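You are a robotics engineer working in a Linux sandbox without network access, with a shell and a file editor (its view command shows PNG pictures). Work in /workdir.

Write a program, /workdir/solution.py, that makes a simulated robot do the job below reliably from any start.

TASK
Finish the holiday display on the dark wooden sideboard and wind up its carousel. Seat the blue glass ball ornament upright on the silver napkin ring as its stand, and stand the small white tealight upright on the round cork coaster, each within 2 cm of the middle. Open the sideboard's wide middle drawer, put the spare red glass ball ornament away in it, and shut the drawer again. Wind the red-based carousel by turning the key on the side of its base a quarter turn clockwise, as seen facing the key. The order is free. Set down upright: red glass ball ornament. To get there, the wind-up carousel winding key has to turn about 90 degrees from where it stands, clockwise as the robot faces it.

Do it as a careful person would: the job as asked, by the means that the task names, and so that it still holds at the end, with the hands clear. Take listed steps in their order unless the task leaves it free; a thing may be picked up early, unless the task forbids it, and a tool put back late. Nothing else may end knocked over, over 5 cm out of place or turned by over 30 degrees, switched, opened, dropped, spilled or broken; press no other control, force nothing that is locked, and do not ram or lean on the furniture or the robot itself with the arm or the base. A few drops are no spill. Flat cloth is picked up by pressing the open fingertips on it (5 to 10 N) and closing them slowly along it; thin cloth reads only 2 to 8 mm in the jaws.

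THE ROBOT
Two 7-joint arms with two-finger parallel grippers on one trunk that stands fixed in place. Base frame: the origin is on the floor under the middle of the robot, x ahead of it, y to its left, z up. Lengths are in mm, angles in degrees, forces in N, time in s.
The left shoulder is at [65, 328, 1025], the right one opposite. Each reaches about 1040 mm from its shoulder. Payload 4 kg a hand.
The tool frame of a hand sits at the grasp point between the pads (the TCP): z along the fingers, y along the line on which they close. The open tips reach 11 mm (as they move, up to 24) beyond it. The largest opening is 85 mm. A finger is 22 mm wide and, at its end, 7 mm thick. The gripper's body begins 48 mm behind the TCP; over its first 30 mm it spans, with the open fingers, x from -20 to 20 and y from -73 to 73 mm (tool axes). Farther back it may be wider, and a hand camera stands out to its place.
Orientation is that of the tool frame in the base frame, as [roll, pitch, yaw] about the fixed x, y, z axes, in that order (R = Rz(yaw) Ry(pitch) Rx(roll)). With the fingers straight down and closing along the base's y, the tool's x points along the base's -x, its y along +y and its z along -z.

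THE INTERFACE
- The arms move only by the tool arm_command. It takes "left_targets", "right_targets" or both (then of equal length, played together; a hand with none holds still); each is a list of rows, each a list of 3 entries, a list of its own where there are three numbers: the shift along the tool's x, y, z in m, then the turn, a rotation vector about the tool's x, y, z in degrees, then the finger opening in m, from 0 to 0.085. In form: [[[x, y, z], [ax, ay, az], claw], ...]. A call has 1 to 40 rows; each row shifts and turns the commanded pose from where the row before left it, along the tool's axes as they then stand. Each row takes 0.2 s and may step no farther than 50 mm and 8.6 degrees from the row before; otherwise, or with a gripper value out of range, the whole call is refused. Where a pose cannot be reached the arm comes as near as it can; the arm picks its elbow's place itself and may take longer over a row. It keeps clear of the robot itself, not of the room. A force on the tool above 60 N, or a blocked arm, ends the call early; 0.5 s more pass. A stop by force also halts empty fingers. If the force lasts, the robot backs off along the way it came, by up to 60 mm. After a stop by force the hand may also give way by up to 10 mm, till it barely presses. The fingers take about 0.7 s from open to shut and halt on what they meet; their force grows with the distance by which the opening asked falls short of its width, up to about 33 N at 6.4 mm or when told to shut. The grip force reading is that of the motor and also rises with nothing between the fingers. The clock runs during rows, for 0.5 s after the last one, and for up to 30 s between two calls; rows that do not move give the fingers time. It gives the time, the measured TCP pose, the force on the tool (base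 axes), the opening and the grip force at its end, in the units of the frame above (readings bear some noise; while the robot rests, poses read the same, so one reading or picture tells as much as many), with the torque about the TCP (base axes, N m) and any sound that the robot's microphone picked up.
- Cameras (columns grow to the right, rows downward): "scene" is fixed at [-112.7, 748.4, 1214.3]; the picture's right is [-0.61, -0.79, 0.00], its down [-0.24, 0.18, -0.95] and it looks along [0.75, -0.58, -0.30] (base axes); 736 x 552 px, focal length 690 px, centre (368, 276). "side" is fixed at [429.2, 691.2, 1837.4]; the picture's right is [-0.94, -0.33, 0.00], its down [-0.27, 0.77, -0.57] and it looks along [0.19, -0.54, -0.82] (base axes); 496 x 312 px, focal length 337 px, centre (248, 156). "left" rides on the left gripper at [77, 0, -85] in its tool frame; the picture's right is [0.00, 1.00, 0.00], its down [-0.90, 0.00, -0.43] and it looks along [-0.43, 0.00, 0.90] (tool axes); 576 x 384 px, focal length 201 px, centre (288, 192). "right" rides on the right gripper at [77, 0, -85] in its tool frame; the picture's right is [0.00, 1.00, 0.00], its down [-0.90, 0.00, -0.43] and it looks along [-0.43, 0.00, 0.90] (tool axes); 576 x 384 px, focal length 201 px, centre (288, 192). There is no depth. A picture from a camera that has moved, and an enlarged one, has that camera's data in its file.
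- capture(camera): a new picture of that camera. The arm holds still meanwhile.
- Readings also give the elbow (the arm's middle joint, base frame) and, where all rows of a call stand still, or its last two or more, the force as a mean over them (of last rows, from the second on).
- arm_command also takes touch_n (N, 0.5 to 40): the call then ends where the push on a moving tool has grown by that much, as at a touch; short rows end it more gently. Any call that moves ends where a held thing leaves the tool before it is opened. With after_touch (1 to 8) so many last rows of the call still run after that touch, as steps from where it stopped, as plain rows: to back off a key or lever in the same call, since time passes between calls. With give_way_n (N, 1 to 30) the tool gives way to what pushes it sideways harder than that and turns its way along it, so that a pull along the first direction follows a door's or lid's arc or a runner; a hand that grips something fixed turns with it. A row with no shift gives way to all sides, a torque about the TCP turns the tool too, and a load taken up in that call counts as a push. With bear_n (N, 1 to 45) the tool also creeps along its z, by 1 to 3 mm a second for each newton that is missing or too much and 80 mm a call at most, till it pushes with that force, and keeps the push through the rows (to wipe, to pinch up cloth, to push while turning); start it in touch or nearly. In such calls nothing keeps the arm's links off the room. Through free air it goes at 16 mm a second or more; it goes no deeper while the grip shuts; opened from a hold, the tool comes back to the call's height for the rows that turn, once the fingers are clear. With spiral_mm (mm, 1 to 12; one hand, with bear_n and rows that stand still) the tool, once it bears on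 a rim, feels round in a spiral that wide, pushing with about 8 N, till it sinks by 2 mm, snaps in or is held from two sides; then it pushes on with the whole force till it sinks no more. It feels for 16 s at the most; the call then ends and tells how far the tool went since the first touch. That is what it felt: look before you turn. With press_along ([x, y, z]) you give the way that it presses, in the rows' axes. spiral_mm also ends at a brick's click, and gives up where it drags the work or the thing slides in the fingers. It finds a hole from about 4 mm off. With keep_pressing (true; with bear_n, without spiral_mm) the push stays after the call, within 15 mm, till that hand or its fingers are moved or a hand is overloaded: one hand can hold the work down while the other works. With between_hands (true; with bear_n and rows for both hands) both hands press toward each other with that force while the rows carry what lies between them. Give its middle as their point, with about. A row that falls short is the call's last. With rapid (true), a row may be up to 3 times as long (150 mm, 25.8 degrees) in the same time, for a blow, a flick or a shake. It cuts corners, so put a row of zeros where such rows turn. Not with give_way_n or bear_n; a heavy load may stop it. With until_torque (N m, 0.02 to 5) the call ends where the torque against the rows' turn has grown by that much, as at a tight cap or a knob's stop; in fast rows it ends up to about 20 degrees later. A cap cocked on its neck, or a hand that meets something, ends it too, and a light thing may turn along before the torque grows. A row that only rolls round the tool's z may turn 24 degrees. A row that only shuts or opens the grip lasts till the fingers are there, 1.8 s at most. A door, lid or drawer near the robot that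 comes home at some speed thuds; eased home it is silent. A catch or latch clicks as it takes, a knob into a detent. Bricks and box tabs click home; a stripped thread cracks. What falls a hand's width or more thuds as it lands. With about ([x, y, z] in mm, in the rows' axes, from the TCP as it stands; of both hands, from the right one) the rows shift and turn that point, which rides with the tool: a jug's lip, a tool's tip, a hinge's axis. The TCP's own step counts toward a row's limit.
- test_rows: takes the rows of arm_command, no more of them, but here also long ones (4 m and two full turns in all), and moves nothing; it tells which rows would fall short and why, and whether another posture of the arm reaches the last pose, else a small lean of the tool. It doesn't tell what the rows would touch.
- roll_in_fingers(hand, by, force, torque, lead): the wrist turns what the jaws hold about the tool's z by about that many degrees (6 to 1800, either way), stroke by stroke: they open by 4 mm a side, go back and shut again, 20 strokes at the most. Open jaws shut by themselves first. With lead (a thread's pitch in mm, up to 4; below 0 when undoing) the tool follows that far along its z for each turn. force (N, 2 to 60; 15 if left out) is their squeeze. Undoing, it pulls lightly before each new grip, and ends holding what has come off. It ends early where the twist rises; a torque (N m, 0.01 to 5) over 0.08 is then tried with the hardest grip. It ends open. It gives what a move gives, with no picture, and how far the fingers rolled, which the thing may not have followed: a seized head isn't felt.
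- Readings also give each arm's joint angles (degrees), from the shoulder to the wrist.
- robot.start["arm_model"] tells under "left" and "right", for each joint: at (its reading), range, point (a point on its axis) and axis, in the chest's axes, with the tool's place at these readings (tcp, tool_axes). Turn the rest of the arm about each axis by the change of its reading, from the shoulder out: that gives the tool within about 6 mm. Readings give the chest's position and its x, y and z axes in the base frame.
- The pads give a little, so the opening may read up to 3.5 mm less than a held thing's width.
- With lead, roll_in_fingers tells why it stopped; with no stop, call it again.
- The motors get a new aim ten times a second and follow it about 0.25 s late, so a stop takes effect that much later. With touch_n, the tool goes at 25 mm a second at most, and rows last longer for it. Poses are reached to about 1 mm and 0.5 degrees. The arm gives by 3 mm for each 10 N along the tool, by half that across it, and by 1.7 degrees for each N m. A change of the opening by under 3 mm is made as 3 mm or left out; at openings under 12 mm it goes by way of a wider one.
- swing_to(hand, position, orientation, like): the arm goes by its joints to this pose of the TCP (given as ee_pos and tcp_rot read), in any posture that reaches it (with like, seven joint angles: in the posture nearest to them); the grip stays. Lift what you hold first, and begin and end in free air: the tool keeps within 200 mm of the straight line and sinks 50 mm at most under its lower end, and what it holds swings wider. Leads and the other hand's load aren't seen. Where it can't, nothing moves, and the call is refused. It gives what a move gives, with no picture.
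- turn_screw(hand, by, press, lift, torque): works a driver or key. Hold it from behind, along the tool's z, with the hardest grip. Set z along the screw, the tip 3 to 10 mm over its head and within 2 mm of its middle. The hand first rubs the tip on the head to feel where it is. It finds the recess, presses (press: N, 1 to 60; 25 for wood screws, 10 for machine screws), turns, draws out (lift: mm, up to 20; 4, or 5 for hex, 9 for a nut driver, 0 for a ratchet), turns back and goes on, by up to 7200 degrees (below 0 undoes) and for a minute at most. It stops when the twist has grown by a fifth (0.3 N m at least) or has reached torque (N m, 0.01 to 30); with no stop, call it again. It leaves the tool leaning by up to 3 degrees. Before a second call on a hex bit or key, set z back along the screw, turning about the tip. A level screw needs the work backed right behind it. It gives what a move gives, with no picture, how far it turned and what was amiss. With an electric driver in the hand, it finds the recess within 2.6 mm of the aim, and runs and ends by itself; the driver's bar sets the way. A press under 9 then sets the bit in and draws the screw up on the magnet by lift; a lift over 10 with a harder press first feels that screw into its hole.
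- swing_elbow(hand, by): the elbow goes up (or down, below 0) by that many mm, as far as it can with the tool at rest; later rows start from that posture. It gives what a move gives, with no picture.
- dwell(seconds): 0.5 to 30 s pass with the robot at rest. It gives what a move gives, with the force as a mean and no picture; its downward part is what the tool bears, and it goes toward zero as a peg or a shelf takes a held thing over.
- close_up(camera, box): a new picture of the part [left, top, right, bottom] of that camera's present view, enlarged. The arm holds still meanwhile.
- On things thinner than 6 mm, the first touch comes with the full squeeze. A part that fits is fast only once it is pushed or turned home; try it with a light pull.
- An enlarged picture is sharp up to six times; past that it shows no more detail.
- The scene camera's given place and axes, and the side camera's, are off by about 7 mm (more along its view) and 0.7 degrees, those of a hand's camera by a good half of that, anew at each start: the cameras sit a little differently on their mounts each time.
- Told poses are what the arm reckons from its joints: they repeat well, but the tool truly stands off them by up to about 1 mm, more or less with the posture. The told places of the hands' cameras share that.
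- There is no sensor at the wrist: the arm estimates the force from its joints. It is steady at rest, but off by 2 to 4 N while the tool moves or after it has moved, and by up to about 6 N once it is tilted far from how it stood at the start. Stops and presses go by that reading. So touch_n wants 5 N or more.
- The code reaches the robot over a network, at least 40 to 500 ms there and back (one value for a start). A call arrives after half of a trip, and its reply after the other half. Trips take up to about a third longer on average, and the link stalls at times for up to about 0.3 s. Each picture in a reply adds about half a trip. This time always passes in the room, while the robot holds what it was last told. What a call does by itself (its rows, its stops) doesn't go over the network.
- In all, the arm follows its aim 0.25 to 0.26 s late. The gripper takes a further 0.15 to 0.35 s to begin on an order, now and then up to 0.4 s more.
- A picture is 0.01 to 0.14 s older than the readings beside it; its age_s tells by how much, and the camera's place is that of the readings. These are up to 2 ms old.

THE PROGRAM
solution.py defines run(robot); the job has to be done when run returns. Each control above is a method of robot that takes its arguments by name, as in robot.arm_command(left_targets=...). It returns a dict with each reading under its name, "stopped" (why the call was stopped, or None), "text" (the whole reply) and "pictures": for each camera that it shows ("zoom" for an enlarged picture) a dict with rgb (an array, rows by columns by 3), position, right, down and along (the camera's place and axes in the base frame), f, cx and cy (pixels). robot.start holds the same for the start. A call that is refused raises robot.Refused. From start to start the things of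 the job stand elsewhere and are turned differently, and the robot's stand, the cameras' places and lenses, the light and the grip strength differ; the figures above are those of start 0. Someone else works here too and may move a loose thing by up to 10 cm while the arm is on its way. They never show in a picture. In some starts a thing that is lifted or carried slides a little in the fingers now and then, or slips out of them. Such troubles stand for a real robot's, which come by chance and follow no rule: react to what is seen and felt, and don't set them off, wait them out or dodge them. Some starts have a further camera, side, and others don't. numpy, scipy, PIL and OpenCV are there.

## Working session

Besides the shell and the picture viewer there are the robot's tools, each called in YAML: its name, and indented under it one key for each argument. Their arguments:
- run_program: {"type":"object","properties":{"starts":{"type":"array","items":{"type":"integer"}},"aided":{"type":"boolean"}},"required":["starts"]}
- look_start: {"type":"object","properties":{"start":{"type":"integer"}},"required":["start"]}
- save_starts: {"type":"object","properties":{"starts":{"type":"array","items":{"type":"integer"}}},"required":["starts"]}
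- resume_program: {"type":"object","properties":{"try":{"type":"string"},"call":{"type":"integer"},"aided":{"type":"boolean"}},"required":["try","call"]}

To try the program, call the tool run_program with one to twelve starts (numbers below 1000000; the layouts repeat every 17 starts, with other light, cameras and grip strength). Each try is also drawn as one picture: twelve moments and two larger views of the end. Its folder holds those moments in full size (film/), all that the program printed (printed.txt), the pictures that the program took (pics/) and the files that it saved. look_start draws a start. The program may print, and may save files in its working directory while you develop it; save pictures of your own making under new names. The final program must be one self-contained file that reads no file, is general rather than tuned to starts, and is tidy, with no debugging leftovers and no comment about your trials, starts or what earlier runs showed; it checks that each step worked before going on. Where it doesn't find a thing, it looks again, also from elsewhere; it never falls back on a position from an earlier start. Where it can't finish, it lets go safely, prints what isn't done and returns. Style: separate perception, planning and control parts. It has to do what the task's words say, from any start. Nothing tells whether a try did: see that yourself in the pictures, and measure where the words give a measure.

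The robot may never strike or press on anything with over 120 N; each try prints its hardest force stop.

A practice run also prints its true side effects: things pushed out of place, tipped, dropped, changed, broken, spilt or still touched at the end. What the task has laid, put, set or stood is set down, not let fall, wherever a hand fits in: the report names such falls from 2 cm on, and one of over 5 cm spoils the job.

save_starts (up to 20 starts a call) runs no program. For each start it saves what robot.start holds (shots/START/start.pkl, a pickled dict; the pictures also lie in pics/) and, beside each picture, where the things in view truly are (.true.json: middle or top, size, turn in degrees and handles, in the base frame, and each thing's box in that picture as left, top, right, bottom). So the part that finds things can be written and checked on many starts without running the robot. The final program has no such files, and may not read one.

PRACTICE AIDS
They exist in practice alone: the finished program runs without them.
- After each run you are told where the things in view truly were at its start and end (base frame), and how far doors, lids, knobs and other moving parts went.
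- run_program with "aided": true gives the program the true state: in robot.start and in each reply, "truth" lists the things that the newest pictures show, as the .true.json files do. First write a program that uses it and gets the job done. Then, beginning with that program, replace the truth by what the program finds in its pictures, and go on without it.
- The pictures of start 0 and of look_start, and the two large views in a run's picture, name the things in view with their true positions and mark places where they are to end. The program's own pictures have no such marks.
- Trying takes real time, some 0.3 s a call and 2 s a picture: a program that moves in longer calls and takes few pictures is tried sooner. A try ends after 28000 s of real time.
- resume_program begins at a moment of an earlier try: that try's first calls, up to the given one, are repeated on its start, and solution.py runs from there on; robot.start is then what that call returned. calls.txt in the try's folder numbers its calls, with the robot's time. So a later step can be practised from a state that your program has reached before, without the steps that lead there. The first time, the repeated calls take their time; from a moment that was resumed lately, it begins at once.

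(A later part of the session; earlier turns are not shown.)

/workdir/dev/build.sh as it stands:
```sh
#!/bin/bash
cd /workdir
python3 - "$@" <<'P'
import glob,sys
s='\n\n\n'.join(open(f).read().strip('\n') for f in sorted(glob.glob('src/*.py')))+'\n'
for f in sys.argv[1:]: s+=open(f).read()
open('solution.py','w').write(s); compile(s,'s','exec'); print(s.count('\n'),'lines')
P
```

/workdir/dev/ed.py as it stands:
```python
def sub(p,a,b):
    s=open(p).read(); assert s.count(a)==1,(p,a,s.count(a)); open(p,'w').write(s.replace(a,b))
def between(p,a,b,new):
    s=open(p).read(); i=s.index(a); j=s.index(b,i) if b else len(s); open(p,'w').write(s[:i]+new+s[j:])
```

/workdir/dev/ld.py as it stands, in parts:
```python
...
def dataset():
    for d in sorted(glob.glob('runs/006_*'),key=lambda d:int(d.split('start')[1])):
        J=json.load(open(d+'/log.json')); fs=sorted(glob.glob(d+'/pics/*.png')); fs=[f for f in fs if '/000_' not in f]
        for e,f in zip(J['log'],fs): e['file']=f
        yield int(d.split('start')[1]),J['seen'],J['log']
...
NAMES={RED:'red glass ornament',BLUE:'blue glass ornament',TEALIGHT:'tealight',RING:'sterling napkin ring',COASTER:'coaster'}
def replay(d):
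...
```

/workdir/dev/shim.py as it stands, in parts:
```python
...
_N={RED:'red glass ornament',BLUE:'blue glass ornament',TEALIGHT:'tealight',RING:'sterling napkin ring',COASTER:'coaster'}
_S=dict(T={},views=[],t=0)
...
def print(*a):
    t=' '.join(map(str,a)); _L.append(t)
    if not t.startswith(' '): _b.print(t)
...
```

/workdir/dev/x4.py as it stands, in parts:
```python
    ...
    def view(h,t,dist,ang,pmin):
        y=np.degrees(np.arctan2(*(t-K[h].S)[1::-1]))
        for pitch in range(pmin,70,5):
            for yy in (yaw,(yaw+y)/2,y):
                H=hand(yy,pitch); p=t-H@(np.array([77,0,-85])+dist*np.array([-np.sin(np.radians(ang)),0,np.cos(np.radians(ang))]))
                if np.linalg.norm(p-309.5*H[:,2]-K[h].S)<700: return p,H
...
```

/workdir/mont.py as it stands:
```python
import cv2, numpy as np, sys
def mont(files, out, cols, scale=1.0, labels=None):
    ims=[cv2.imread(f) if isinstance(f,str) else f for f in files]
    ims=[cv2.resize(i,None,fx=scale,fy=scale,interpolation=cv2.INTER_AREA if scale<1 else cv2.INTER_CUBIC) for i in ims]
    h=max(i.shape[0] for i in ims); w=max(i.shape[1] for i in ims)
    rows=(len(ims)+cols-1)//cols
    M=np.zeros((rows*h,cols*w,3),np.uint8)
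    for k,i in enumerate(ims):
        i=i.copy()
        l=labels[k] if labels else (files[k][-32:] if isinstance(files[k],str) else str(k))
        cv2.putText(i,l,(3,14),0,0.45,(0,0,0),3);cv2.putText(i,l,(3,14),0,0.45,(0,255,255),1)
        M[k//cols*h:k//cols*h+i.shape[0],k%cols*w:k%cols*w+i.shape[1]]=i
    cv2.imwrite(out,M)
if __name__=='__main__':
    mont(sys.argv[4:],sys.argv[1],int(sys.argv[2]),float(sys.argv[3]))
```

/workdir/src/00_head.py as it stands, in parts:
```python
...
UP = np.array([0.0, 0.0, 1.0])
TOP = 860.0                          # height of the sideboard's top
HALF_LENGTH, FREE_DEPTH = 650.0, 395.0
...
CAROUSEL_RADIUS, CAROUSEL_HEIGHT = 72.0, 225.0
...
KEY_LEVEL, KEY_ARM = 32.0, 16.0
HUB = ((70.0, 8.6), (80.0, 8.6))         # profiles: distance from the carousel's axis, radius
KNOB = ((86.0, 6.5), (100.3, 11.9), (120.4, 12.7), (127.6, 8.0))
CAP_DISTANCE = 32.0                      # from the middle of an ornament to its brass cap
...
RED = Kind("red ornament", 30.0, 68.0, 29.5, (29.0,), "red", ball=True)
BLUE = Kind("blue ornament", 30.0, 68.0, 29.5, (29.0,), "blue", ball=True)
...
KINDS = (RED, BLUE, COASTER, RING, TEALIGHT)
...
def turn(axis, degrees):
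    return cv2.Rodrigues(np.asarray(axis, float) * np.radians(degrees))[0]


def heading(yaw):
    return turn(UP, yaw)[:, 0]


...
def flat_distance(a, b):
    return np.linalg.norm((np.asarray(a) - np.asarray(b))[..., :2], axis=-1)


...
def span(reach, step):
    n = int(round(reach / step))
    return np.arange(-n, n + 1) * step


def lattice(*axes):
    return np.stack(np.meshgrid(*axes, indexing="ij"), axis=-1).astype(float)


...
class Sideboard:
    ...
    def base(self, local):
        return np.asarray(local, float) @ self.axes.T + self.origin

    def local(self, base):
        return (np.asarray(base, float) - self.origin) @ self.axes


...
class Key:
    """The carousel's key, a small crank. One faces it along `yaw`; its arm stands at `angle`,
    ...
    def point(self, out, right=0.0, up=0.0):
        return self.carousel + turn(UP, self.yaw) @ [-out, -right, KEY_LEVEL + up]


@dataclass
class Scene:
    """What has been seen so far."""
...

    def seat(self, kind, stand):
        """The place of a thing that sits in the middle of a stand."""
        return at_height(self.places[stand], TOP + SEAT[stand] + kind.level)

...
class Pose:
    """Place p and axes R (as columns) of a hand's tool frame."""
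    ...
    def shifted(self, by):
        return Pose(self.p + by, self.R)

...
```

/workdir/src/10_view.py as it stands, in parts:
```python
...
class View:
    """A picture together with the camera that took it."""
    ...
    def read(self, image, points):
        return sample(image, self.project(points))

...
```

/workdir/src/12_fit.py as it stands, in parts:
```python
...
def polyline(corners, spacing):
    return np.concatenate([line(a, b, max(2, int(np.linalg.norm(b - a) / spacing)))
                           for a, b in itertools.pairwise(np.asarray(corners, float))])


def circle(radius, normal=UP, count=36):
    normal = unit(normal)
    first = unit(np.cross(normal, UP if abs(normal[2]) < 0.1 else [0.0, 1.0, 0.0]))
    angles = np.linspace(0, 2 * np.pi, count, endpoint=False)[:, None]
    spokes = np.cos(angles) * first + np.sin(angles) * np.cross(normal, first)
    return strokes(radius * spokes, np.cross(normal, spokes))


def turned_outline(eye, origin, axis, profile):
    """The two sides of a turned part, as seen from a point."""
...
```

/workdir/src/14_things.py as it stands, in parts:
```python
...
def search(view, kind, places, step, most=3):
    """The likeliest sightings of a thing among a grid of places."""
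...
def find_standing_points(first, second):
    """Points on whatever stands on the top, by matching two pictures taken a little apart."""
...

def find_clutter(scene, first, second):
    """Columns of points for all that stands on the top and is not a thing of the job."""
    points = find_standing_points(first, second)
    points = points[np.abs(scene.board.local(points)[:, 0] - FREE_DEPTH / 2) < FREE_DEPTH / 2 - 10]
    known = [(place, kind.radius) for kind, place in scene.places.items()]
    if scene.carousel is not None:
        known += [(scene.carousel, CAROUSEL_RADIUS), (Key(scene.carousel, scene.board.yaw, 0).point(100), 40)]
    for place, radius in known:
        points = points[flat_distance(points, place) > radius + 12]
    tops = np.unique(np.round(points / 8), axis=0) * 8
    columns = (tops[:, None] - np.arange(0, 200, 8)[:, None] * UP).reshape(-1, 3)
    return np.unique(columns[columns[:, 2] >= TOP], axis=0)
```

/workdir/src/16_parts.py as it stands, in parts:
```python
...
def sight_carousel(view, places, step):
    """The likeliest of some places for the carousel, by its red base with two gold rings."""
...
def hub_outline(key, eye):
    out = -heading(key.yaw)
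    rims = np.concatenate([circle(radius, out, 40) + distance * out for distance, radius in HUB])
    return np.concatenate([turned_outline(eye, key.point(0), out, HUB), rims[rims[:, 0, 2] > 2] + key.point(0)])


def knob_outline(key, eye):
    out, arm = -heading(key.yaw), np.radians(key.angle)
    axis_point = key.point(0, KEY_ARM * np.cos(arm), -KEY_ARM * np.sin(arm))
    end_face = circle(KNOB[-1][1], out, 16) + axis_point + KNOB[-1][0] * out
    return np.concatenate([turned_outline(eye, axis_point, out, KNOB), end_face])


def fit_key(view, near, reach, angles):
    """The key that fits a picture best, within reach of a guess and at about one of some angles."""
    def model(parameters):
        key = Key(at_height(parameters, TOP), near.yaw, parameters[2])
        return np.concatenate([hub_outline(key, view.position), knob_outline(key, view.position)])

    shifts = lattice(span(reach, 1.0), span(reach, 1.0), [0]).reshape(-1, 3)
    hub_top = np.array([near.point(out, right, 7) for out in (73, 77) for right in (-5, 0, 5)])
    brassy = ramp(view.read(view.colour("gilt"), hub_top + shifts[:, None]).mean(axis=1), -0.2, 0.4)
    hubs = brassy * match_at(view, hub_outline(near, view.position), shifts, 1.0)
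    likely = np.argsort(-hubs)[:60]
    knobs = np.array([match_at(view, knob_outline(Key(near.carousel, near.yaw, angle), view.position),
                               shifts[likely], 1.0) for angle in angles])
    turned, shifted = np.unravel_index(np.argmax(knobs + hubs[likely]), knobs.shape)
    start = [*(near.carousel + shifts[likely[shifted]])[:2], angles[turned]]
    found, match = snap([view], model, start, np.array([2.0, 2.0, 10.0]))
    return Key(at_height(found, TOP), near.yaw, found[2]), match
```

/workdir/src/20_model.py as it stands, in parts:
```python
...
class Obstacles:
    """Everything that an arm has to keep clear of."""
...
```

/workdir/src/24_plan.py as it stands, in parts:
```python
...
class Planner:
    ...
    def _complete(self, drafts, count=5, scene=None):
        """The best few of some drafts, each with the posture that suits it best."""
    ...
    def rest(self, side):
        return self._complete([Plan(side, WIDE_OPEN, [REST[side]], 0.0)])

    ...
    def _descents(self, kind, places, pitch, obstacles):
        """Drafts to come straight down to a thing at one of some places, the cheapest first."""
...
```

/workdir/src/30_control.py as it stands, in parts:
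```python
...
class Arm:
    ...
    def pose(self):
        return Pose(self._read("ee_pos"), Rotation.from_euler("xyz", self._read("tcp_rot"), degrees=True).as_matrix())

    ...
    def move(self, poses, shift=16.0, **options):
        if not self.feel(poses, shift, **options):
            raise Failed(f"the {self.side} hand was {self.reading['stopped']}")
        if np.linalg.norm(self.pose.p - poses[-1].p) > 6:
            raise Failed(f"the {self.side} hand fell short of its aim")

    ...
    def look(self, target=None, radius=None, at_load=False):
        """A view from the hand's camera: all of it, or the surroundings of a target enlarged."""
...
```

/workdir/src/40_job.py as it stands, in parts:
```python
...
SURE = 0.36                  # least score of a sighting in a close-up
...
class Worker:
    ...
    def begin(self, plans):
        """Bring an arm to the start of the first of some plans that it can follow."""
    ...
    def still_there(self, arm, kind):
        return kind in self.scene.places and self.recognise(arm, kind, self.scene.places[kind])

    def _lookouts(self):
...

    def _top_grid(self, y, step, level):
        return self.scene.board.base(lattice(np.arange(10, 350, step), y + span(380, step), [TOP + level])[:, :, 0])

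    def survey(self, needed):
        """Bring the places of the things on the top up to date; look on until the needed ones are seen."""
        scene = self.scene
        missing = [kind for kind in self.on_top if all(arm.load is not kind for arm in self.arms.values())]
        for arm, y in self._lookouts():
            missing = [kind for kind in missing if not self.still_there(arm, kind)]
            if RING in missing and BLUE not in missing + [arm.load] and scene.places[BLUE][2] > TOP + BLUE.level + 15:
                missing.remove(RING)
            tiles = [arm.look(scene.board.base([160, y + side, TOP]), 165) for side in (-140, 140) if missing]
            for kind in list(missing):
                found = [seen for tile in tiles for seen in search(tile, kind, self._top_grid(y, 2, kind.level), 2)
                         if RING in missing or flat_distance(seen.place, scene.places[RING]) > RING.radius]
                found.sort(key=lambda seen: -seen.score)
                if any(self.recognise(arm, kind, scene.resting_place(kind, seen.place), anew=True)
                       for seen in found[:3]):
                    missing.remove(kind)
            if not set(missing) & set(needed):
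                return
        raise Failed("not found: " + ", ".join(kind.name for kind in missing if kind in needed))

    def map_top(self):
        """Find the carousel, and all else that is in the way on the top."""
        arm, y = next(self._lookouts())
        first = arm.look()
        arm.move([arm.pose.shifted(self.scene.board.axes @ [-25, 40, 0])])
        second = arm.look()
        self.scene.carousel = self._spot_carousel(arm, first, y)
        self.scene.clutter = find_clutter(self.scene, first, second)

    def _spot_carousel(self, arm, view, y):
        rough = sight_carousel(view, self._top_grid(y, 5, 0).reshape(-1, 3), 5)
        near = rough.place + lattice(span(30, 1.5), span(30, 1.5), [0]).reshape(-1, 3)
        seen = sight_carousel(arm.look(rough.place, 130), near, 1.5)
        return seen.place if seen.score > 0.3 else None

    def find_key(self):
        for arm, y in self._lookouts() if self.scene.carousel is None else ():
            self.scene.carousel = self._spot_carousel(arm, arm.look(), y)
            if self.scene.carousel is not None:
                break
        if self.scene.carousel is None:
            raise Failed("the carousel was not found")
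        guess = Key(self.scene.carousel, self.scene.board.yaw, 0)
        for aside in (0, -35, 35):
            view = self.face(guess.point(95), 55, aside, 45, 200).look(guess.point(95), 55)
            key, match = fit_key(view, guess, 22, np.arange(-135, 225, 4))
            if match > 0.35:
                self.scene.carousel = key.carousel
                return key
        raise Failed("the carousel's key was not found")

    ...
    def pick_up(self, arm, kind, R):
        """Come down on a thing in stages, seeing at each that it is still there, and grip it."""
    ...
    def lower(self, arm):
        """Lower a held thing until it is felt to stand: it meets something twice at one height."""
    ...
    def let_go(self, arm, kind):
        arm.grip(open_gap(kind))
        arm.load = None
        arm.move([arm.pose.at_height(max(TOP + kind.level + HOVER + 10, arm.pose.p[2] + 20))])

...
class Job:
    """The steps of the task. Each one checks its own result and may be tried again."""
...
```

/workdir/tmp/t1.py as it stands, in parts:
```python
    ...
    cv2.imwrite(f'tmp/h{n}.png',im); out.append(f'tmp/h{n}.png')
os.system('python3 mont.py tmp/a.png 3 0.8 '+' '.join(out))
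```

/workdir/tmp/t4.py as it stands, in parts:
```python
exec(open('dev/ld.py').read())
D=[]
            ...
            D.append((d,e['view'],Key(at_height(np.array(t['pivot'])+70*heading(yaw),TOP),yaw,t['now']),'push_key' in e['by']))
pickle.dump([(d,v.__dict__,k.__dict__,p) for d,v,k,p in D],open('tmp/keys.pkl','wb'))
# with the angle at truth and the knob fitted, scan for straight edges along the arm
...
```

```bash
cd /workdir && python3 - <<'E'
exec(open('dev/ed.py').read())
sub('src/00_head.py','''KNOB = (''','''CRANK = ((11, 5), (-5.5, 5), (-5.5, -5), (7, -5))        # the part of its face that the knob leaves bare
KNOB = (''')
s=open('src/00_head.py').read().split('\n'); i=[k for k,l in enumerate(s) if l.startswith('CRANK')][0]; s[i],s[i+1]=s[i+1],s[i]; open('src/00_head.py','w').write('\n'.join(s))
sub('src/00_head.py','''[-out, -right, KEY_LEVEL + up]
''','''[-out, -right, KEY_LEVEL + up]

    def on_arm(self, out, along, across=0.0):
        return self.point(out, *(turn(UP, -self.angle) @ [along, across, 0])[:2])
''')
between('src/16_parts.py','def knob_outline','def fit_key','''def crank_outline(key, eye):
    out = -heading(key.yaw)
    return np.concatenate([turned_outline(eye, key.on_arm(0, KEY_ARM), out, KNOB),
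                           circle(KNOB[-1][1], out, 16) + key.on_arm(KNOB[-1][0], KEY_ARM),
                           polyline([key.on_arm(KNOB[0][0], *corner) for corner in CRANK], 1.2)])


''')
s=open('src/16_parts.py').read().replace('knob_outline','crank_outline').replace('knobs','cranks'); open('src/16_parts.py','w').write(s)
E
cat > tmp/t5.py <<'E'
exec(open('dev/ld.py').read())
D=[]
for d,vd,kd,p in pickle.load(open('tmp/keys.pkl','rb')):
    v=View.__new__(View); v.__dict__=vd; D.append((d,v,Key(**kd),p))
def ev(name):
    R={'first':[],'push':[],'last':[]}
    for d,v,k,p in D:
        f,m=fit_key(v,k,4,90+span(60,3)) if p else fit_key(v,Key(k.carousel+[3,-4,0],k.yaw,0),12,np.arange(-135,225,4))
        R['push' if p else 'first' if k.angle<1 else 'last'].append((f.angle-k.angle,(f.carousel-k.carousel)@heading(k.yaw),m))
    print(name)
    for n,a in R.items():
        a=np.array(a); print(' ',n,a[:,0].round().astype(int),'x %.1f..%.1f'%(a[:,1].min(),a[:,1].max()),'m %.2f..%.2f'%(a[:,2].min(),a[:,2].max()))
ev('with rims')
src=open('src/16_parts.py').read()
exec(src.replace("np.concatenate([hub_outline(key, view.position), crank","np.concatenate([hub_outline(key, view.position)[:16], crank"))
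ev('no rims')
E
python3 tmp/t5.py
```

```text
with rims
  first [ -3  -2  -2  -3  -1   1  -2   0  -2   0  -6  -6  -9  -2  -4  -3  -4  -3   1 -10] x -2.5..0.8 m 0.43..0.53
  push [-4  0 -4 -4  0  1 -1  0 -1  2  2  0  4  4  0  2  2  4  0  1] x -3.4..0.6 m 0.22..0.53
  last [-1  0 -1 -1  0  1  3 -2] x -4.2..1.3 m 0.43..0.58
no rims
  first [-3 -2 -1 -3 -2  0  0  0 -1  0 -3 -3 -2 -2 -4 -3 -4 -2  1 -3] x -2.2..0.8 m 0.53..0.61
  push [-4  0 -4 -5  0  3 -1  0 -1  2  2  0  4  4  0  1  2  4  0  1] x -3.7..0.6 m 0.35..0.63
  last [-1  0  0  0 -1  1  3 -2] x -4.2..1.3 m 0.41..0.65
```

```bash
cd /workdir && python3 - <<'E'
exec(open('dev/ed.py').read())
sub('src/16_parts.py','''        return np.concatenate([hub_outline(key, view.position), crank_outline(key, view.position)])''',
'''        hub_sides = turned_outline(view.position, key.point(0), -heading(key.yaw), HUB)
        return np.concatenate([hub_sides, crank_outline(key, view.position)])''')
between('src/14_things.py','def find_clutter',None,'''def find_clutter(board, first, second):
    """Columns of points for all that stands on the top."""
    points = find_standing_points(first, second)
    points = points[np.abs(board.local(points)[:, 0] - FREE_DEPTH / 2) < FREE_DEPTH / 2 - 10]
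    tops = np.unique(np.round(points / 8), axis=0) * 8
    columns = (tops[:, None] - np.arange(0, 200, 8)[:, None] * UP).reshape(-1, 3)
    return np.unique(columns[columns[:, 2] >= TOP], axis=0)
''')
sub('src/00_head.py','''    def seat(self''','''    def sort_out_clutter(self):
        """Take all that has been recognised out of the clutter."""
        known = [(place, kind.radius) for kind, place in self.places.items()]
        if self.carousel is not None:
            known += [(self.carousel, CAROUSEL_RADIUS), (Key(self.carousel, self.board.yaw, 0).point(100), 40)]
        for place, radius in known if self.clutter is not None else ():
            self.clutter = self.clutter[flat_distance(self.clutter, place) > radius + 14]

    def seat(self''')
p='src/40_job.py'
between(p,'    def map_top','        if self.scene.carousel is None:\n            raise','''    def map_top(self):
        """Find the carousel, and all else that is in the way on the top."""
        for arm, y in self._lookouts():
            view = arm.look()
            rough = sight_carousel(view, self._top_grid(y, 480, 5, 0).reshape(-1, 3), 5)
            near = rough.place + lattice(span(30, 1.5), span(30, 1.5), [0]).reshape(-1, 3)
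            seen = sight_carousel(arm.look(rough.place, 130), near, 1.5)
            if self.scene.clutter is None:
                arm.move([arm.pose.shifted(self.scene.board.axes @ [-25, 40, 0])])
                self.scene.clutter = find_clutter(self.scene.board, view, arm.look())
            if seen.score > SURE:
                self.scene.carousel = seen.place
                break
        self.scene.sort_out_clutter()

    def find_key(self):
        if self.scene.carousel is None:
            self.map_top()
''')
sub(p,'''    def _top_grid(self, y, step, level):
        return self.scene.board.base(lattice(np.arange(10, 350, step), y + span(380, step), [TOP + level])[:, :, 0])''',
'''    def _top_grid(self, y, reach, step, level):
        return self.scene.board.base(lattice(np.arange(10, 350, step), y + span(reach, step), [TOP + level])[:, :, 0])''')
sub(p,'''                found = [seen for tile in tiles for seen in search(tile, kind, self._top_grid(y, 2, kind.level), 2)
''','''                grid = self._top_grid(y, 380, 2, kind.level)
                found = [seen for tile in tiles for seen in search(tile, kind, grid, 2)
''')
sub(p,'''                    missing.remove(kind)
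            if not set''','''                    missing.remove(kind)
                    scene.sort_out_clutter()
            if not set''')
E
for s in 1 2 3 4 5 8 9 11; do echo "== $s"; grep -A1 "sight" runs/010_start$s/log.txt | grep -v "^--" | tr -d '\n' | sed 's/   #/\n#/g' | grep -v "foot 860" | cut -c1-105; done
```

```text
== 1

#27 sight red ornament [589.7 139.7 768.5] s0.67 err[0.7 1.7] tilt 1 foot 737.0     cap 2
#28 sight red ornament [590.6 136.8 752.5] s0.89 err[ 0.6 -0.2] tilt 0 foot 723.0     cap 0
#39 sight tealight [741.2 109.6 897. ] s0.78 err[0.2 0.6] tilt 0 foot 882.0  240 l arm_c rows 1  p[733.  
#40 sight tealight [741.5 109.4 881. ] s0.83 err[-0.5  1.4] tilt 0 foot 866.0  253 l swing dq 0 p[ 648.1 
#44 sight tealight [741.5 109.6 881. ] s0.81 err[-0.5  1.6] tilt 0 foot 866.0 PLAN transfers [('l', 0.9),
#50 sight blue ornament [759.7 -33.6 927.5] s0.77 err[-1.3  1.4] tilt 0 foot 896.0     cap 1
#51 sight blue ornament [761.5 -33.5 911.5] s0.86 err[0.5 1.5] tilt 0 foot 882.0     cap 1
#52 sight blue ornament [759.8 -32.4 911.5] s0.71 err[-1.2  2.6] tilt 0 foot 882.0     cap 5
#55 sight tealight [741.1 109.3 881. ] s0.80 err[-0.9  1.3] tilt 0 foot 866.0
#56 sight blue ornament [759.9 -32.4 911.5] s0.73 err[-1.1  2.6] tilt 0 foot 882.0     cap 5
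#59 sight tealight [741.1 109.3 881. ] s0.81 err[-0.9  1.3] tilt 0 foot 866.0  297 l swing dq 1 p[ 399.7 
== 2

#31 sight red ornament [644.8 116.5 768.5] s0.63 err[0.8 2.5] tilt 0 foot 738.0     cap 1
#32 sight red ornament [643.8 116.8 752.5] s0.89 err[0.8 2.8] tilt 0 foot 723.0     cap 1
#43 sight tealight [805.   52.4 897. ] s0.74 err[0.  1.4] tilt 0 foot 881.0  278 l arm_c rows 1  p[796.2 
#44 sight tealight [804.6  52.9 881. ] s0.84 err[1.6 0.9] tilt 0 foot 866.0  292 l swing dq 1 p[ 700.9  1
#48 sight tealight [805.6  53.  881. ] s0.81 err[2.6 1. ] tilt 0 foot 866.0 PLAN transfers [('l', 5.7), (
#54 sight blue ornament [820.7 -82.4 927.5] s0.73 err[-0.3  3.6] tilt 2 foot 898.0     cap 6
#55 sight blue ornament [822.2 -85.6 911.5] s0.86 err[1.2 2.4] tilt 5 foot 878.0     cap 5
#56 sight blue ornament [820.8 -83.5 911.5] s0.63 err[-0.2  4.5] tilt 5 foot 878.0     cap 3
#59 sight tealight [804.3  53.9 881. ] s0.81 err[1.3 1.9] tilt 0 foot 866.0
#60 sight blue ornament [820.7 -83.2 911.5] s0.64 err[-0.3  4.8] tilt 5 foot 878.0     cap 3
#63 sight tealight [804.3  53.9 881. ] s0.81 err[1.3 1.9] tilt 0 foot 866.0  353 l swing dq 2 p[ 737.6  2
== 3

#28 sight red ornament [590.7 237.4 768.5] s0.68 err[-1.3  2.4] tilt 1 foot 738.0     cap 3
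#29 sight red ornament [593.5 234.5 752.5] s0.89 err[-0.5  1.5] tilt 0 foot 723.0     cap 0
#40 sight tealight [796.8 203.3 897. ] s0.84 err[0.8 1.3] tilt 0 foot 881.0  280 l arm_c rows 1  p[787.9 
#41 sight tealight [795.1 203.  881. ] s0.85 err[0.1 1. ] tilt 0 foot 866.0  294 l swing dq 1 p[ 650.   1
#45 sight tealight [796.4 203.5 881. ] s0.82 err[1.4 1.5] tilt 0 foot 866.0 PLAN transfers [('l', 1.3), (
#51 sight blue ornament [779.3  48.4 927.5] s0.77 err[-0.7  0.4] tilt 0 foot 897.0     cap 2
#52 sight blue ornament [782.5  48.7 911.5] s0.86 err[1.5 0.7] tilt 2 foot 880.0     cap 3
#53 sight blue ornament [782.2  49.3 911.5] s0.82 err[1.2 1.3] tilt 2 foot 880.0     cap 4
#56 sight tealight [796.5 203.4 881. ] s0.81 err[1.5 1.4] tilt 0 foot 866.0
#57 sight blue ornament [782.3  49.2 911.5] s0.81 err[1.3 1.2] tilt 2 foot 880.0     cap 4
#60 sight tealight [796.5 203.4 881. ] s0.81 err[1.5 1.4] tilt 0 foot 866.0  352 l swing dq 0 p[ 400.4  4
== 4

#31 sight red ornament [543.1 135.3 768.5] s0.72 err[-0.9  0.3] tilt 1 foot 737.0     cap 3
#32 sight red ornament [544.4 134.  752.5] s0.89 err[-0.6  0. ] tilt 0 foot 723.0     cap 0
#43 sight tealight [719.7  53.1 897. ] s0.76 err[-0.3  1.1] tilt 1 foot 882.0  210 r arm_c rows 1  p[710.
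#44 sight tealight [720.4  53.6 881. ] s0.82 err[0.4 1.6] tilt 0 foot 866.0  222 r swing dq 0 p[ 608.   1
#48 sight tealight [721.3  53.3 881. ] s0.81 err[1.3 1.3] tilt 0 foot 866.0 PLAN transfers [('r', 1.6), (
#54 sight blue ornament [691.7 -80.6 927.5] s0.77 err[0.7 1.4] tilt 1 foot 898.0     cap 4
#55 sight blue ornament [689.9 -80.2 911.5] s0.82 err[-0.1  0.8] tilt 3 foot 880.0     cap 2
#56 sight blue ornament [690.4 -78.7 911.5] s0.79 err[0.4 2.3] tilt 3 foot 880.0     cap 3
#59 sight tealight [721.2  53.4 881. ] s0.81 err[1.2 1.4] tilt 0 foot 866.0
#60 sight blue ornament [689.6 -77.6 911.5] s0.72 err[-0.4  3.4] tilt 3 foot 880.0     cap 6
#63 sight tealight [721.1  53.5 881. ] s0.81 err[1.1 1.5] tilt 0 foot 866.0  260 r swing dq 1 p[ 399.9 -3
== 5

#31 sight red ornament [593.9 414.8 768.5] s0.73 err[-0.1 -1.2] tilt 1 foot 738.0     cap 4
#32 sight red ornament [594.2 415.4 752.5] s0.88 err[ 1.2 -0.6] tilt 0 foot 723.0     cap 1
#43 sight tealight [772.9 105.9 897. ] s0.80 err[0.9 0.9] tilt 1 foot 881.0  257 l arm_c rows 1  p[764.2 
#44 sight tealight [771.5 104.6 881. ] s0.81 err[0.5 0.6] tilt 0 foot 866.0  271 l swing dq 1 p[ 650.6  1
#48 sight tealight [771.5 104.  881. ] s0.81 err[ 0.5 -0. ] tilt 0 foot 866.0 PLAN transfers [('l', 1.9),
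#54 sight blue ornament [761.1  -8.2 927.5] s0.78 err[-0.9  0.8] tilt 1 foot 896.0     cap 2
#55 sight blue ornament [764.2  -9.4 911.5] s0.87 err[1.2 0.6] tilt 1 foot 881.0     cap 2
#56 sight blue ornament [763.7  -9.7 911.5] s0.77 err[0.7 0.3] tilt 1 foot 881.0     cap 4
#59 sight tealight [771.5 103.8 881. ] s0.81 err[ 0.5 -0.2] tilt 0 foot 866.0
#60 sight blue ornament [763.2  -9.1 911.5] s0.75 err[0.2 0.9] tilt 1 foot 881.0     cap 4
#63 sight tealight [771.5 103.7 881. ] s0.81 err[ 0.5 -0.3] tilt 0 foot 866.0  327 l swing dq 0 p[ 399.7 
== 8

#29 sight red ornament [543.3 187.  768.5] s0.75 err[-0.7 -1. ] tilt 8 foot 733.0     cap 6
#30 sight red ornament [542.9 184.6 752.5] s0.89 err[-1.1  0.6] tilt 0 foot 723.0     cap 1
#41 sight tealight [718.4 159.7 897. ] s0.76 err[-0.6 -0.3] tilt 1 foot 881.0  239 l arm_c rows 1  p[711.
#42 sight tealight [720.3 160.2 881. ] s0.81 err[ 0.3 -0.8] tilt 0 foot 866.0  253 l swing dq 3 p[ 601.2 
#46 sight tealight [720.8 160.8 881. ] s0.80 err[ 0.8 -0.2] tilt 0 foot 866.0 PLAN transfers [('l', 0.5),
#52 sight blue ornament [766.6   3.1 927.5] s0.86 err[-0.4  0.1] tilt 1 foot 896.0     cap 2
#53 sight blue ornament [767.8   3.3 911.5] s0.85 err[-0.2  0.3] tilt 1 foot 881.0     cap 2
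#54 sight blue ornament [767.3   4.1 911.5] s0.75 err[-0.7  1.1] tilt 1 foot 881.0     cap 6
#57 sight tealight [720.7 160.5 881. ] s0.81 err[ 0.7 -0.5] tilt 0 foot 866.0
#58 sight blue ornament [767.2   4.  911.5] s0.75 err[-0.8  1. ] tilt 1 foot 881.0     cap 6
#61 sight tealight [720.8 160.5 881. ] s0.81 err[ 0.8 -0.5] tilt 0 foot 866.0  293 l swing dq 0 p[ 399.9 
== 9

#23 sight red ornament [ 828.9 -302.3  889.5] s0.06 err[92.9 25.7] tilt 37 foot 842.0  159 r arm_c rows 2
#25 sight red ornament [ 820.3 -307.2  889.5] s0.14 err[84.3 20.8] tilt 37 foot 842.0
#32 sight red ornament [ 739.3 -325.9  889.5] s0.82 err[3.3 2.1] tilt 37 foot 842.0     cap 39
#33 sight red ornament [ 738.8 -326.3  889.5] s0.62 err[2.8 1.7] tilt 37 foot 842.0     cap 46
#34 sight red ornament [ 738.8 -326.5  889.5] s0.65 err[2.8 1.5] tilt 37 foot 842.0     cap 47
#35 sight red ornament [ 738.9 -326.6  889.5] s0.66 err[2.9 1.4] tilt 37 foot 842.0     cap 47
#36 sight red ornament [ 738.7 -326.8  889.5] s0.66 err[2.7 1.2] tilt 37 foot 842.0     cap 43
#37 sight red ornament [ 586.5 -251.5  768.5] s0.64 err[ 2.5 -1.5] tilt 38 foot 719.0     cap 45
#38 sight red ornament [ 590.5 -258.5  752.5] s0.87 err[1.5 1.5] tilt 0 foot 723.0     cap 0
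#49 sight tealight [ 650.7 -380.6  897. ] s0.75 err[0.7 0.4] tilt 1 foot 882.0  285 r arm_c rows 1  p[ 64
#50 sight tealight [ 651. -381.  881.] s0.82 err[0. 1.] tilt 0 foot 866.0  299 r swing dq 2 p[ 594.2 -324
#54 sight tealight [ 651.5 -380.4  881. ] s0.81 err[0.5 1.6] tilt 0 foot 866.0 PLAN transfers [('r', 0.4)
#60 sight blue ornament [ 607.9 -471.8  927.5] s0.82 err[0.9 1.2] tilt 1 foot 896.0     cap 2
#61 sight blue ornament [ 607.3 -472.2  911.5] s0.81 err[0.3 1.8] tilt 1 foot 881.0     cap 2
#62 sight blue ornament [ 608.  -471.8  911.5] s0.78 err[1.  2.2] tilt 1 foot 881.0     cap 4
#65 sight tealight [ 651.7 -380.2  881. ] s0.82 err[0.7 1.8] tilt 0 foot 866.0
#66 sight blue ornament [ 608.  -472.   911.5] s0.80 err[1. 2.] tilt 1 foot 881.0     cap 4
#69 sight tealight [ 651.7 -380.2  881. ] s0.82 err[0.7 1.8] tilt 0 foot 866.0  344 r swing dq 6 p[ 686. 
== 11

#28 sight red ornament [640.4 136.2 768.5] s0.67 err[-0.6  0.2] tilt 1 foot 737.0     cap 2
#29 sight red ornament [641.9 135.6 752.5] s0.89 err[ 0.9 -1.4] tilt 0 foot 723.0     cap 1
#40 sight tealight [796.6 121.7 897. ] s0.76 err[ 0.6 -1.3] tilt 0 foot 882.0  271 l arm_c rows 1  p[783.
#41 sight tealight [794.4 122.  881. ] s0.79 err[ 0.4 -1. ] tilt 0 foot 866.0  288 l swing dq 0 p[ 698.8 
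#45 sight tealight [794.4 121.7 881. ] s0.79 err[ 0.4 -1.3] tilt 0 foot 866.0 PLAN transfers [('l', 2.6),
#51 sight blue ornament [843.9  -9.1 927.5] s0.69 err[-1.1 -0.1] tilt 0 foot 897.0     cap 2
#52 sight blue ornament [844.9  -9.5 911.5] s0.84 err[-0.1 -0.5] tilt 1 foot 881.0     cap 1
#53 sight blue ornament [844.6  -8.9 911.5] s0.74 err[-0.4  0.1] tilt 1 foot 881.0     cap 6
#56 sight tealight [794.7 121.7 881. ] s0.80 err[ 0.7 -1.3] tilt 0 foot 866.0
#57 sight blue ornament [844.6  -9.  911.5] s0.74 err[-0.4 -0. ] tilt 1 foot 881.0     cap 5
#60 sight tealight [794.8 121.7 881. ] s0.79 err[ 0.8 -1.3] tilt 0 foot 866.0  346 l swing dq 0 p[ 400.1 
```

```bash
cd /workdir && grep -h -B1 -A1 "touch_n': 5" runs/010_start{1,11,5}/log.txt | grep -v "^--" | sed 's/q\[[^]]*\]//' | cut -c1-140; grep -h "sight" runs/010_*/log.txt | sed 's/.*sight \([a-z]*\).* s\(0\.[0-9]*\) .*/\1 \2/' | sort | awk '{a[$1]=a[$1]" "$2} END{for(k in a) print k, substr(a[k],1,70)}'
```

```text
  147 l arm_c rows 1  p[588.7 137.6 766.3]  F[ 1.8  1.7 -1. ] g59.3/13.4  
  150 l arm_c rows 15 {'touch_n': 5} p[589.2 137.6 751.8]  F[2.3 1.5 0. ] g59.3/13.5 stopped in row 13 (left hand): the force on the tool ch
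  152 l arm_c rows 5 {'touch_n': 5} p[589.2 137.7 751.8]  F[2.1 1.8 0.1] g59.3/13.1 stopped in row 4 (left hand): the force on the tool chan
  153 l arm_c rows 1  p[589.2 137.7 751.8]  F[ 2.3  1.6 -0.4] g76.8/0.0  
  240 l arm_c rows 1  p[733.  106.9 907.5]  F[ 1.7  0.8 -0.1] g37.6/9.1  
  244 l arm_c rows 20 {'touch_n': 5} p[733.4 106.5 892. ]  F[2.1 0.2 1.1] g37.6/8.9 stopped in row 15 (left hand): the force on the tool cha
  245 l arm_c rows 9 {'touch_n': 5} p[733.4 106.5 891.9]  F[2.1 0.5 1.1] g37.6/9.1 stopped in row 5 (left hand): the force on the tool chang
  247 l arm_c rows 1  p[733.4 106.5 891.7]  F[1.6 0.6 0.2] g54.7/0.1  
  278 l arm_c rows 1  p[760.1 -33.2 926. ]  F[ 2.4 -0.6  0.5] g59.7/13.7  
  281 l arm_c rows 31 {'touch_n': 5} p[759.2 -33.4 911.1]  F[ 1.9 -0.1  2.8] g59.7/13.7 stopped in row 13 (left hand): the force on the tool
  283 l arm_c rows 21 {'touch_n': 5} p[759.6 -33.5 911. ]  F[2.  0.  3.4] g59.7/14.1 stopped in row 5 (left hand): the force on the tool cha
  284 l arm_c rows 1  p[759.6 -33.5 910.8]  F[ 2.  -0.1  2.5] g77.1/0.1  
  173 l arm_c rows 1  p[640.6 135.7 765.6]  F[ 1.3 -0.4  2.5] g59.5/7.6  
  177 l arm_c rows 15 {'touch_n': 5} p[641.2 135.8 751. ]  F[0.  0.5 2.8] g59.5/8.0 stopped in row 15 (left hand): the force on the tool cha
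  179 l arm_c rows 4 {'touch_n': 5} p[640.8 136.2 751. ]  F[0.1 0.5 2.5] g59.5/7.8 stopped in row 4 (left hand): the force on the tool chang
  180 l arm_c rows 1  p[640.8 136.1 751. ]  F[-0.1  0.2  1.9] g77.2/0.0  
  271 l arm_c rows 1  p[783.3 124.2 906.8]  F[1.6 0.5 1.7] g37.7/10.4  
  275 l arm_c rows 20 {'touch_n': 5} p[783.8 123.8 889.9]  F[ 2.4 -0.2  2.4] g37.7/10.3 stopped in row 17 (left hand): the force on the tool
  277 l arm_c rows 8 {'touch_n': 5} p[783.6 123.9 889.9]  F[2.2 0.  2.8] g37.7/10.5 stopped in row 5 (left hand): the force on the tool chan
  279 l arm_c rows 1  p[783.4 123.9 889.5]  F[2.1 0.  1.6] g54.9/0.0  
  321 l arm_c rows 1  p[842.3  -8.5 925.4]  F[1.8 0.2 2. ] g58.8/17.4  
  325 l arm_c rows 31 {'touch_n': 5} p[842.7  -8.7 909.7]  F[0.4 0.1 2.6] g58.8/17.4 stopped in row 16 (left hand): the force on the tool ch
  327 l arm_c rows 20 {'touch_n': 5} p[842.7  -9.  909.4]  F[0.6 0.3 3.2] g58.8/17.6 stopped in row 6 (left hand): the force on the tool cha
  329 l arm_c rows 1  p[842.7  -9.1 909.3]  F[0.5 0.1 2.5] g77.5/0.0  
  164 l arm_c rows 1  p[592.2 415.9 767.1]  F[-1.7  0.3 -0.4] g59.6/9.9  
  168 l arm_c rows 16 {'touch_n': 5} p[593.4 415.8 750.8]  F[-1.7  1.8 -0.5] g59.6/9.5 stopped in row 16 (left hand): the force on the tool 
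  170 l arm_c rows 4 {'touch_n': 5} p[593.2 416.  750.8]  F[-2.2  1.6  0. ] g59.6/9.6 stopped in row 4 (left hand): the force on the tool ch
  172 l arm_c rows 1  p[593.2 416.  750.8]  F[-1.9  1.5 -1. ] g77.3/0.2  
  257 l arm_c rows 1  p[764.2 106.2 908.5]  F[-0.7 -0.1 -0.7] g37.7/12.5  
  261 l arm_c rows 20 {'touch_n': 5} p[764.4 105.8 893.3]  F[-0.9 -0.3  1.5] g37.7/12.6 stopped in row 16 (left hand): the force on the tool
  263 l arm_c rows 9 {'touch_n': 5} p[764.5 105.9 893.2]  F[-1.1 -0.5  1.9] g37.7/12.0 stopped in row 6 (left hand): the force on the tool c
  265 l arm_c rows 1  p[764.1 106.4 892.5]  F[-0.4 -0.6  0.4] g54.8/0.2  
  303 l arm_c rows 1  p[764.1  -8.6 926.1]  F[-0.6 -0.5 -0.4] g59.6/9.9  
  307 l arm_c rows 31 {'touch_n': 5} p[763.9  -9.3 911.6]  F[-0.9 -0.1  0.6] g59.6/9.5 stopped in row 13 (left hand): the force on the tool 
  309 l arm_c rows 21 {'touch_n': 5} p[764.2  -8.9 911.4]  F[-1.1 -0.8  1.2] g59.6/9.8 stopped in row 5 (left hand): the force on the tool c
  311 l arm_c rows 1  p[764.2  -9.  911.5]  F[-1.1  0.2  1.4] g77.3/0.1  
coaster  0.67 0.68 0.70 0.71 0.71 0.71 0.72 0.72 0.72 0.73 0.73 0.73 0.73 0.73
tealight  0.46 0.51 0.53 0.53 0.54 0.55 0.56 0.58 0.58 0.60 0.61 0.61 0.61 0.61
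red  0.06 0.14 0.62 0.63 0.64 0.65 0.66 0.66 0.67 0.67 0.68 0.68 0.69 0.69
napkin  0.25 0.26 0.26 0.27 0.27 0.28 0.28 0.28 0.29 0.29 0.29 0.30 0.30 0.31
blue  0.60 0.63 0.64 0.67 0.67 0.67 0.67 0.68 0.68 0.68 0.68 0.68 0.69 0.69
```

```bash
cd /workdir && grep -n -B16 -A3 "#23 sight" runs/010_start9/log.txt | sed 's/q\[[^]]*\]//' | cut -c1-170;  grep -A40 "#24 sight" runs/010_start9/log.txt | sed 's/q\[[^]]*\]//' | cut -c1-150 | head -30; cat > tmp/t3.py <<'E'
exec(open('dev/ld.py').read())
S=replay(sys.argv[1]); 
os.system(f'python3 mont.py tmp/a.png 3 0.8 '+' '.join(S['views'][int(n)-1]['file'] for n in sys.argv[2:]))
E
cp tmp/t3.py dev/show.py; python3 dev/show.py runs/010_start9 23 25 30 31 32 33
```

```text
54-   #16 pull [578.7 -45.4 754.1] s0.80 ([[579.0, -49.0, 754.0]], 241.4)
55-  139 l swing dq 2 p[563.4  -8.8 892.3]  F[-0.7 -0.1 -0.5] g85.2/0.0  
56-  143 l swing dq 0 p[ 613.2  -82.1 1011.2]  F[-2.2  0.9 -1. ] g85.2/0.0  
57-   #17 bare 38
58-  146 l swing dq 2 p[ 560.8 -291.9 1058.3]  F[-0.4  0.5 -1. ] g85.2/0.0  
59-   #18 sight red ornament [ 820.5 -310.9  889.5] s0.69 err[-1.5  2.1] tilt 0 foot 860.0
60-     cap 4
61-   #19 sight blue ornament [ 692.1 -512.7  889.5] s0.68 err[0.1 2.3] tilt 0 foot 860.0
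62-     cap 3
63-   #20 sight coaster [ 650.2 -379.8  866. ] s0.73 err[-0.8  2.2] tilt 0 foot 860.0
64-   #21 sight napkin ring [ 607.4 -472.4  888. ] s0.81 err[0.4 1.6] tilt 0 foot 860.0
65-   #22 sight tealight [ 871.6 -253.6  875. ] s0.51 err[1.6 1.4] tilt 0 foot 860.0
66- PLAN transfers [('r', 4.8), ('r', 4.8), ('r', 4.8), ('r', 4.8)] [ 62.1  16.6 -76.6] [ 45.5  45.5 -76.6]
67-  152 l swing dq 1 p[ 399.7  460.1 1250.2]  F[-2.3 -1.4 -0.2] g85.2/0.0  
68-  156 r swing dq 3 p[ 820.  -310.6  967.8]  F[ 0.4 -1.7 -1.3] g85.2/0.1  
69-  157 r arm_c rows 1  p[ 820.  -310.8  967.7]  F[ 0.3 -1.6 -1.3] g77.2/0.1  
70:   #23 sight red ornament [ 828.9 -302.3  889.5] s0.06 err[92.9 25.7] tilt 37 foot 842.0
71-  159 r arm_c rows 2  p[ 820.1 -311.2  988.4]  F[ 0.2 -2.  -1.6] g77.2/0.1  
72-While trying to put the red ornament into the drawer: the red ornament is no longer where it was seen.
73-  163 r swing dq 3 p[ 904.6 -212.3 1163.6]  F[-0.2 -1.1  0.4] g77.2/0.1  
```

View /workdir/tmp/a.png

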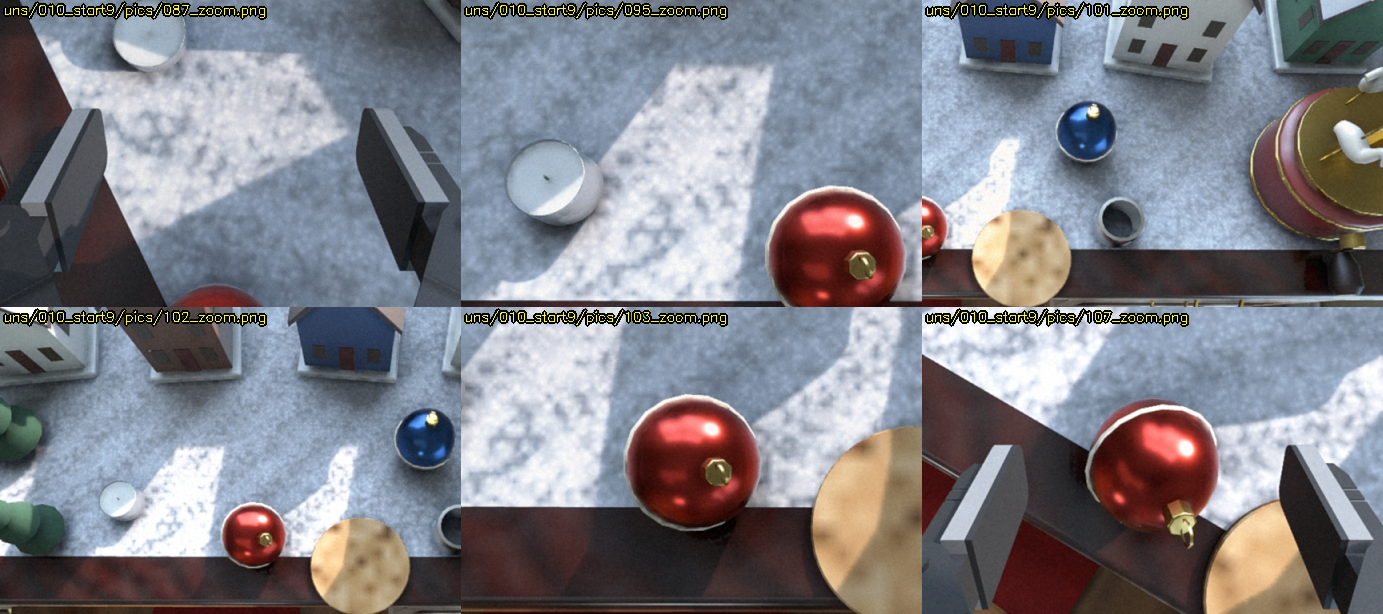

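```bash
cd /workdir && cat > tmp/t6.py <<'E'
exec(open('dev/ld.py').read())
for i,S,L in dataset():
    last={}
    for e in L:
        T=e.get('truth') or []
        if isinstance(T,dict): T=T.get('things',list(T.values()))
        for t in T:
            if t['name'] in NAMES.values():
                c=(t['centre'],t['tilt'])
                if t['name'] in last and last[t['name']]!=c: print(i,e['tag'],np.round(e['pose'][0]),t['name'],last[t['name']],'->',c)
                last[t['name']]=c
E
python3 tmp/t6.py; sed -n 40,56p runs/010_start9/log.txt | cut -c1-150; sed -n 66,70p runs/010_start9/log.txt;  grep -B4 "#23 sight" runs/008_start9/log.txt; grep -n "" runs/010_start9/calls.txt | sed -n 56,66p
```

```text
9 tealight [ 808. -193.  948.] red glass ornament ([822.0, -313.0, 892.0], 0) -> ([757.0, -312.0, 892.0], 0)
9 red glass ornament [ 700. -256.  979.] red glass ornament ([757.0, -312.0, 892.0], 0) -> ([736.0, -312.0, 892.0], 0)
10 tealight [741. 353. 968.] red glass ornament ([735.0, 377.0, 892.0], 0) -> ([783.0, 404.0, 892.0], 0)
13 red glass ornament [744. 345. 991.] red glass ornament ([808.0, 345.0, 892.0], 0) -> ([857.0, 337.0, 893.0], 1)
13 fingers [ 648.   45. 1099.] red glass ornament ([857.0, 337.0, 893.0], 1) -> ([857.0, 337.0, 892.0], 0)
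   #15 key [ 446.4 -613.7  892. ] a83.3 s0.52 ([445.0, -615.0, 892.0], 84.2)
 PLAN pulls [('l', 0.5), ('l', 0.7), ('l', 0.7), ('l', 0.8)] [ 55.  -79.5 -25.5] [ 55.  -79.5 -25.5]
  99 l swing dq 3 p[ 493.  -306.6  909.8] q[ 54  46   2  90  43 -12 -88] F[-2.3 -0.6 -3.1] g85.2/0.2  
  102 l swing dq 4 p[ 650.4 -104.3  907.3] q[  21   54   -4  103   38  -54 -105] F[-1.8 -0.9 -3.1] g85.2/0.1  
  104 l arm_c rows 1  p[ 649.6 -104.3  907.4] q[  22   54   -4  104   37  -54 -104] F[-1.5 -0.2 -3.1] g22.4/0.0  
  106 l arm_c rows 8  p[ 720.9 -176.1  767. ] q[  26   77   -4   76   36  -50 -106] F[ 0.6  0.  -2.1] g22.4/0.0  
  109 l arm_c rows 12 {'touch_n': 6} p[ 739.4 -203.5  757.3] q[  27   80   -4   67   37  -45 -108] F[-1.   0.  -2.7] g22.4/0.0  
  110 l arm_c rows 1  p[ 739.8 -203.6  759.6] q[  27   80   -4   67   36  -45 -108] F[-1.6 -1.2 -0.6] g6.4/20.2  
  119 l arm_c rows 40 {'touch_n': 30, 'give_way_n': 10} p[597.9 -61.4 759.4] q[ 18  73  -4 109  34 -74 -88] F[-1.2 -3.6 -2.2] g6.4/20.9  
  121 l arm_c rows 8 {'touch_n': 30, 'give_way_n': 10} p[569.4 -33.  759.5] q[ 16  73  -4 115  36 -79 -85] F[-1.  -4.2 -1.9] g6.4/21.4  
  124 l arm_c rows 1  p[569.3 -33.  759.3] q[ 16  73  -4 115  36 -79 -85] F[-1.4  0.2 -2.7] g22.0/0.1  
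  127 l arm_c rows 10  p[550.8  -3.  908.1] q[ 12  49  -4 128  40 -71 -92] F[-0.4 -1.4 -2.7] g22.0/0.1  
  132 l swing dq 2 p[510.1  75.3 780.1] q[  8  49  -2 127  53 -45  -3] F[ 0.6  1.2 -2.1] g22.0/0.0  
  134 l arm_c rows 1  p[509.3  75.6 779.6] q[  8  49  -2 127  53 -45  -3] F[-0.1  1.6 -1.5] g85.2/0.0  
   #16 pull [578.7 -45.4 754.1] s0.80 ([[579.0, -49.0, 754.0]], 241.4)
  139 l swing dq 2 p[563.4  -8.8 892.3] q[ 58  34  26 108 -17   7  26] F[-0.7 -0.1 -0.5] g85.2/0.0  
  143 l swing dq 0 p[ 613.2  -82.1 1011.2] q[35 38  0 64 -5 55 12] F[-2.2  0.9 -1. ] g85.2/0.0  
 PLAN transfers [('r', 4.8), ('r', 4.8), ('r', 4.8), ('r', 4.8)] [ 62.1  16.6 -76.6] [ 45.5  45.5 -76.6]
  152 l swing dq 1 p[ 399.7  460.1 1250.2] q[ 21 -16  36  87   2  77  17] F[-2.3 -1.4 -0.2] g85.2/0.0  
  156 r swing dq 3 p[ 820.  -310.6  967.8] q[ 11  44  28  73 -55  38  55] F[ 0.4 -1.7 -1.3] g85.2/0.1  
  157 r arm_c rows 1  p[ 820.  -310.8  967.7] q[ 11  44  28  73 -55  38  55] F[ 0.3 -1.6 -1.3] g77.2/0.1  
   #23 sight red ornament [ 828.9 -302.3  889.5] s0.06 err[92.9 25.7] tilt 37 foot 842.0
 PLAN transfers [('r', 4.8), ('r', 4.8), ('r', 4.8), ('r', 4.8)] [ 62.1  16.6 -76.6] [ 45.5  45.5 -76.6]
  152 l swing dq 1 p[ 399.9  460.4 1249.5] q[ 21 -16  36  87   1  77  17] F[-0.7  0.   0.5] g84.8/0.0  
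  155 r swing dq 2 p[ 820.5 -310.5  967.7] q[ 11  44  28  73 -56  38  55] F[ 1.  -2.3  0.5] g85.2/0.0  
  156 r arm_c rows 1  p[ 820.6 -310.5  967.6] q[ 11  44  28  73 -56  38  55] F[ 1.  -2.4  0.3] g77.2/0.2  
   #23 sight red ornament [ 821.3 -311.5  889.5] s0.84 err[-0.7  1.5] tilt 0 foot 860.0
56:56 142.8 s close_up
57:57 145.5 s swing_to
58:58 145.7 s close_up
59:59 146.1 s close_up
60:60 146.4 s close_up
61:61 146.8 s close_up
62:62 147.2 s close_up
63:63 152.4 s swing_to
64:64 155.9 s swing_to
65:65 157.3 s arm_command
66:66 157.5 s test_rows
```

```bash
cd /workdir && cat > dev/x_tilt.py <<'E'

def run(robot):
    job=Job(robot); w=job.worker; S=w.scene; w.rest(); w.survey(KINDS); w.map_top()
    rng=np.random.default_rng(int(S.places[RED][0]))
    for kind in (RED,BLUE):
        for k in range(5):
          try:
            d=w.planner._descents(kind,[S.places[kind]],58,Obstacles(S,[kind]))
            arm,(_,pick,_)=w.begin(w.planner._complete(d))
            try:
                w.pick_up(arm,kind,pick.R)
                by=rng.uniform(28,42)
                arm.move([arm.pose.shifted(14*UP)])
                arm.move([Pose(arm.pose.p,turn(UP,rng.uniform(-25,25))@turn(pick.R[:,1],-by)@arm.pose.R)])
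                w.lower(arm)
            finally: w.let_go(arm,kind)
            robot.dwell(seconds=1.5); w.still_there(arm,kind)
            print(kind.name,round(by),_S['T'][_N[kind]])
            w.survey([kind])
          except Failed as f:
            print(f); w.survey([kind])
E
dev/build.sh dev/x_tilt.py dev/shim.py
```

```text
1599 lines
```

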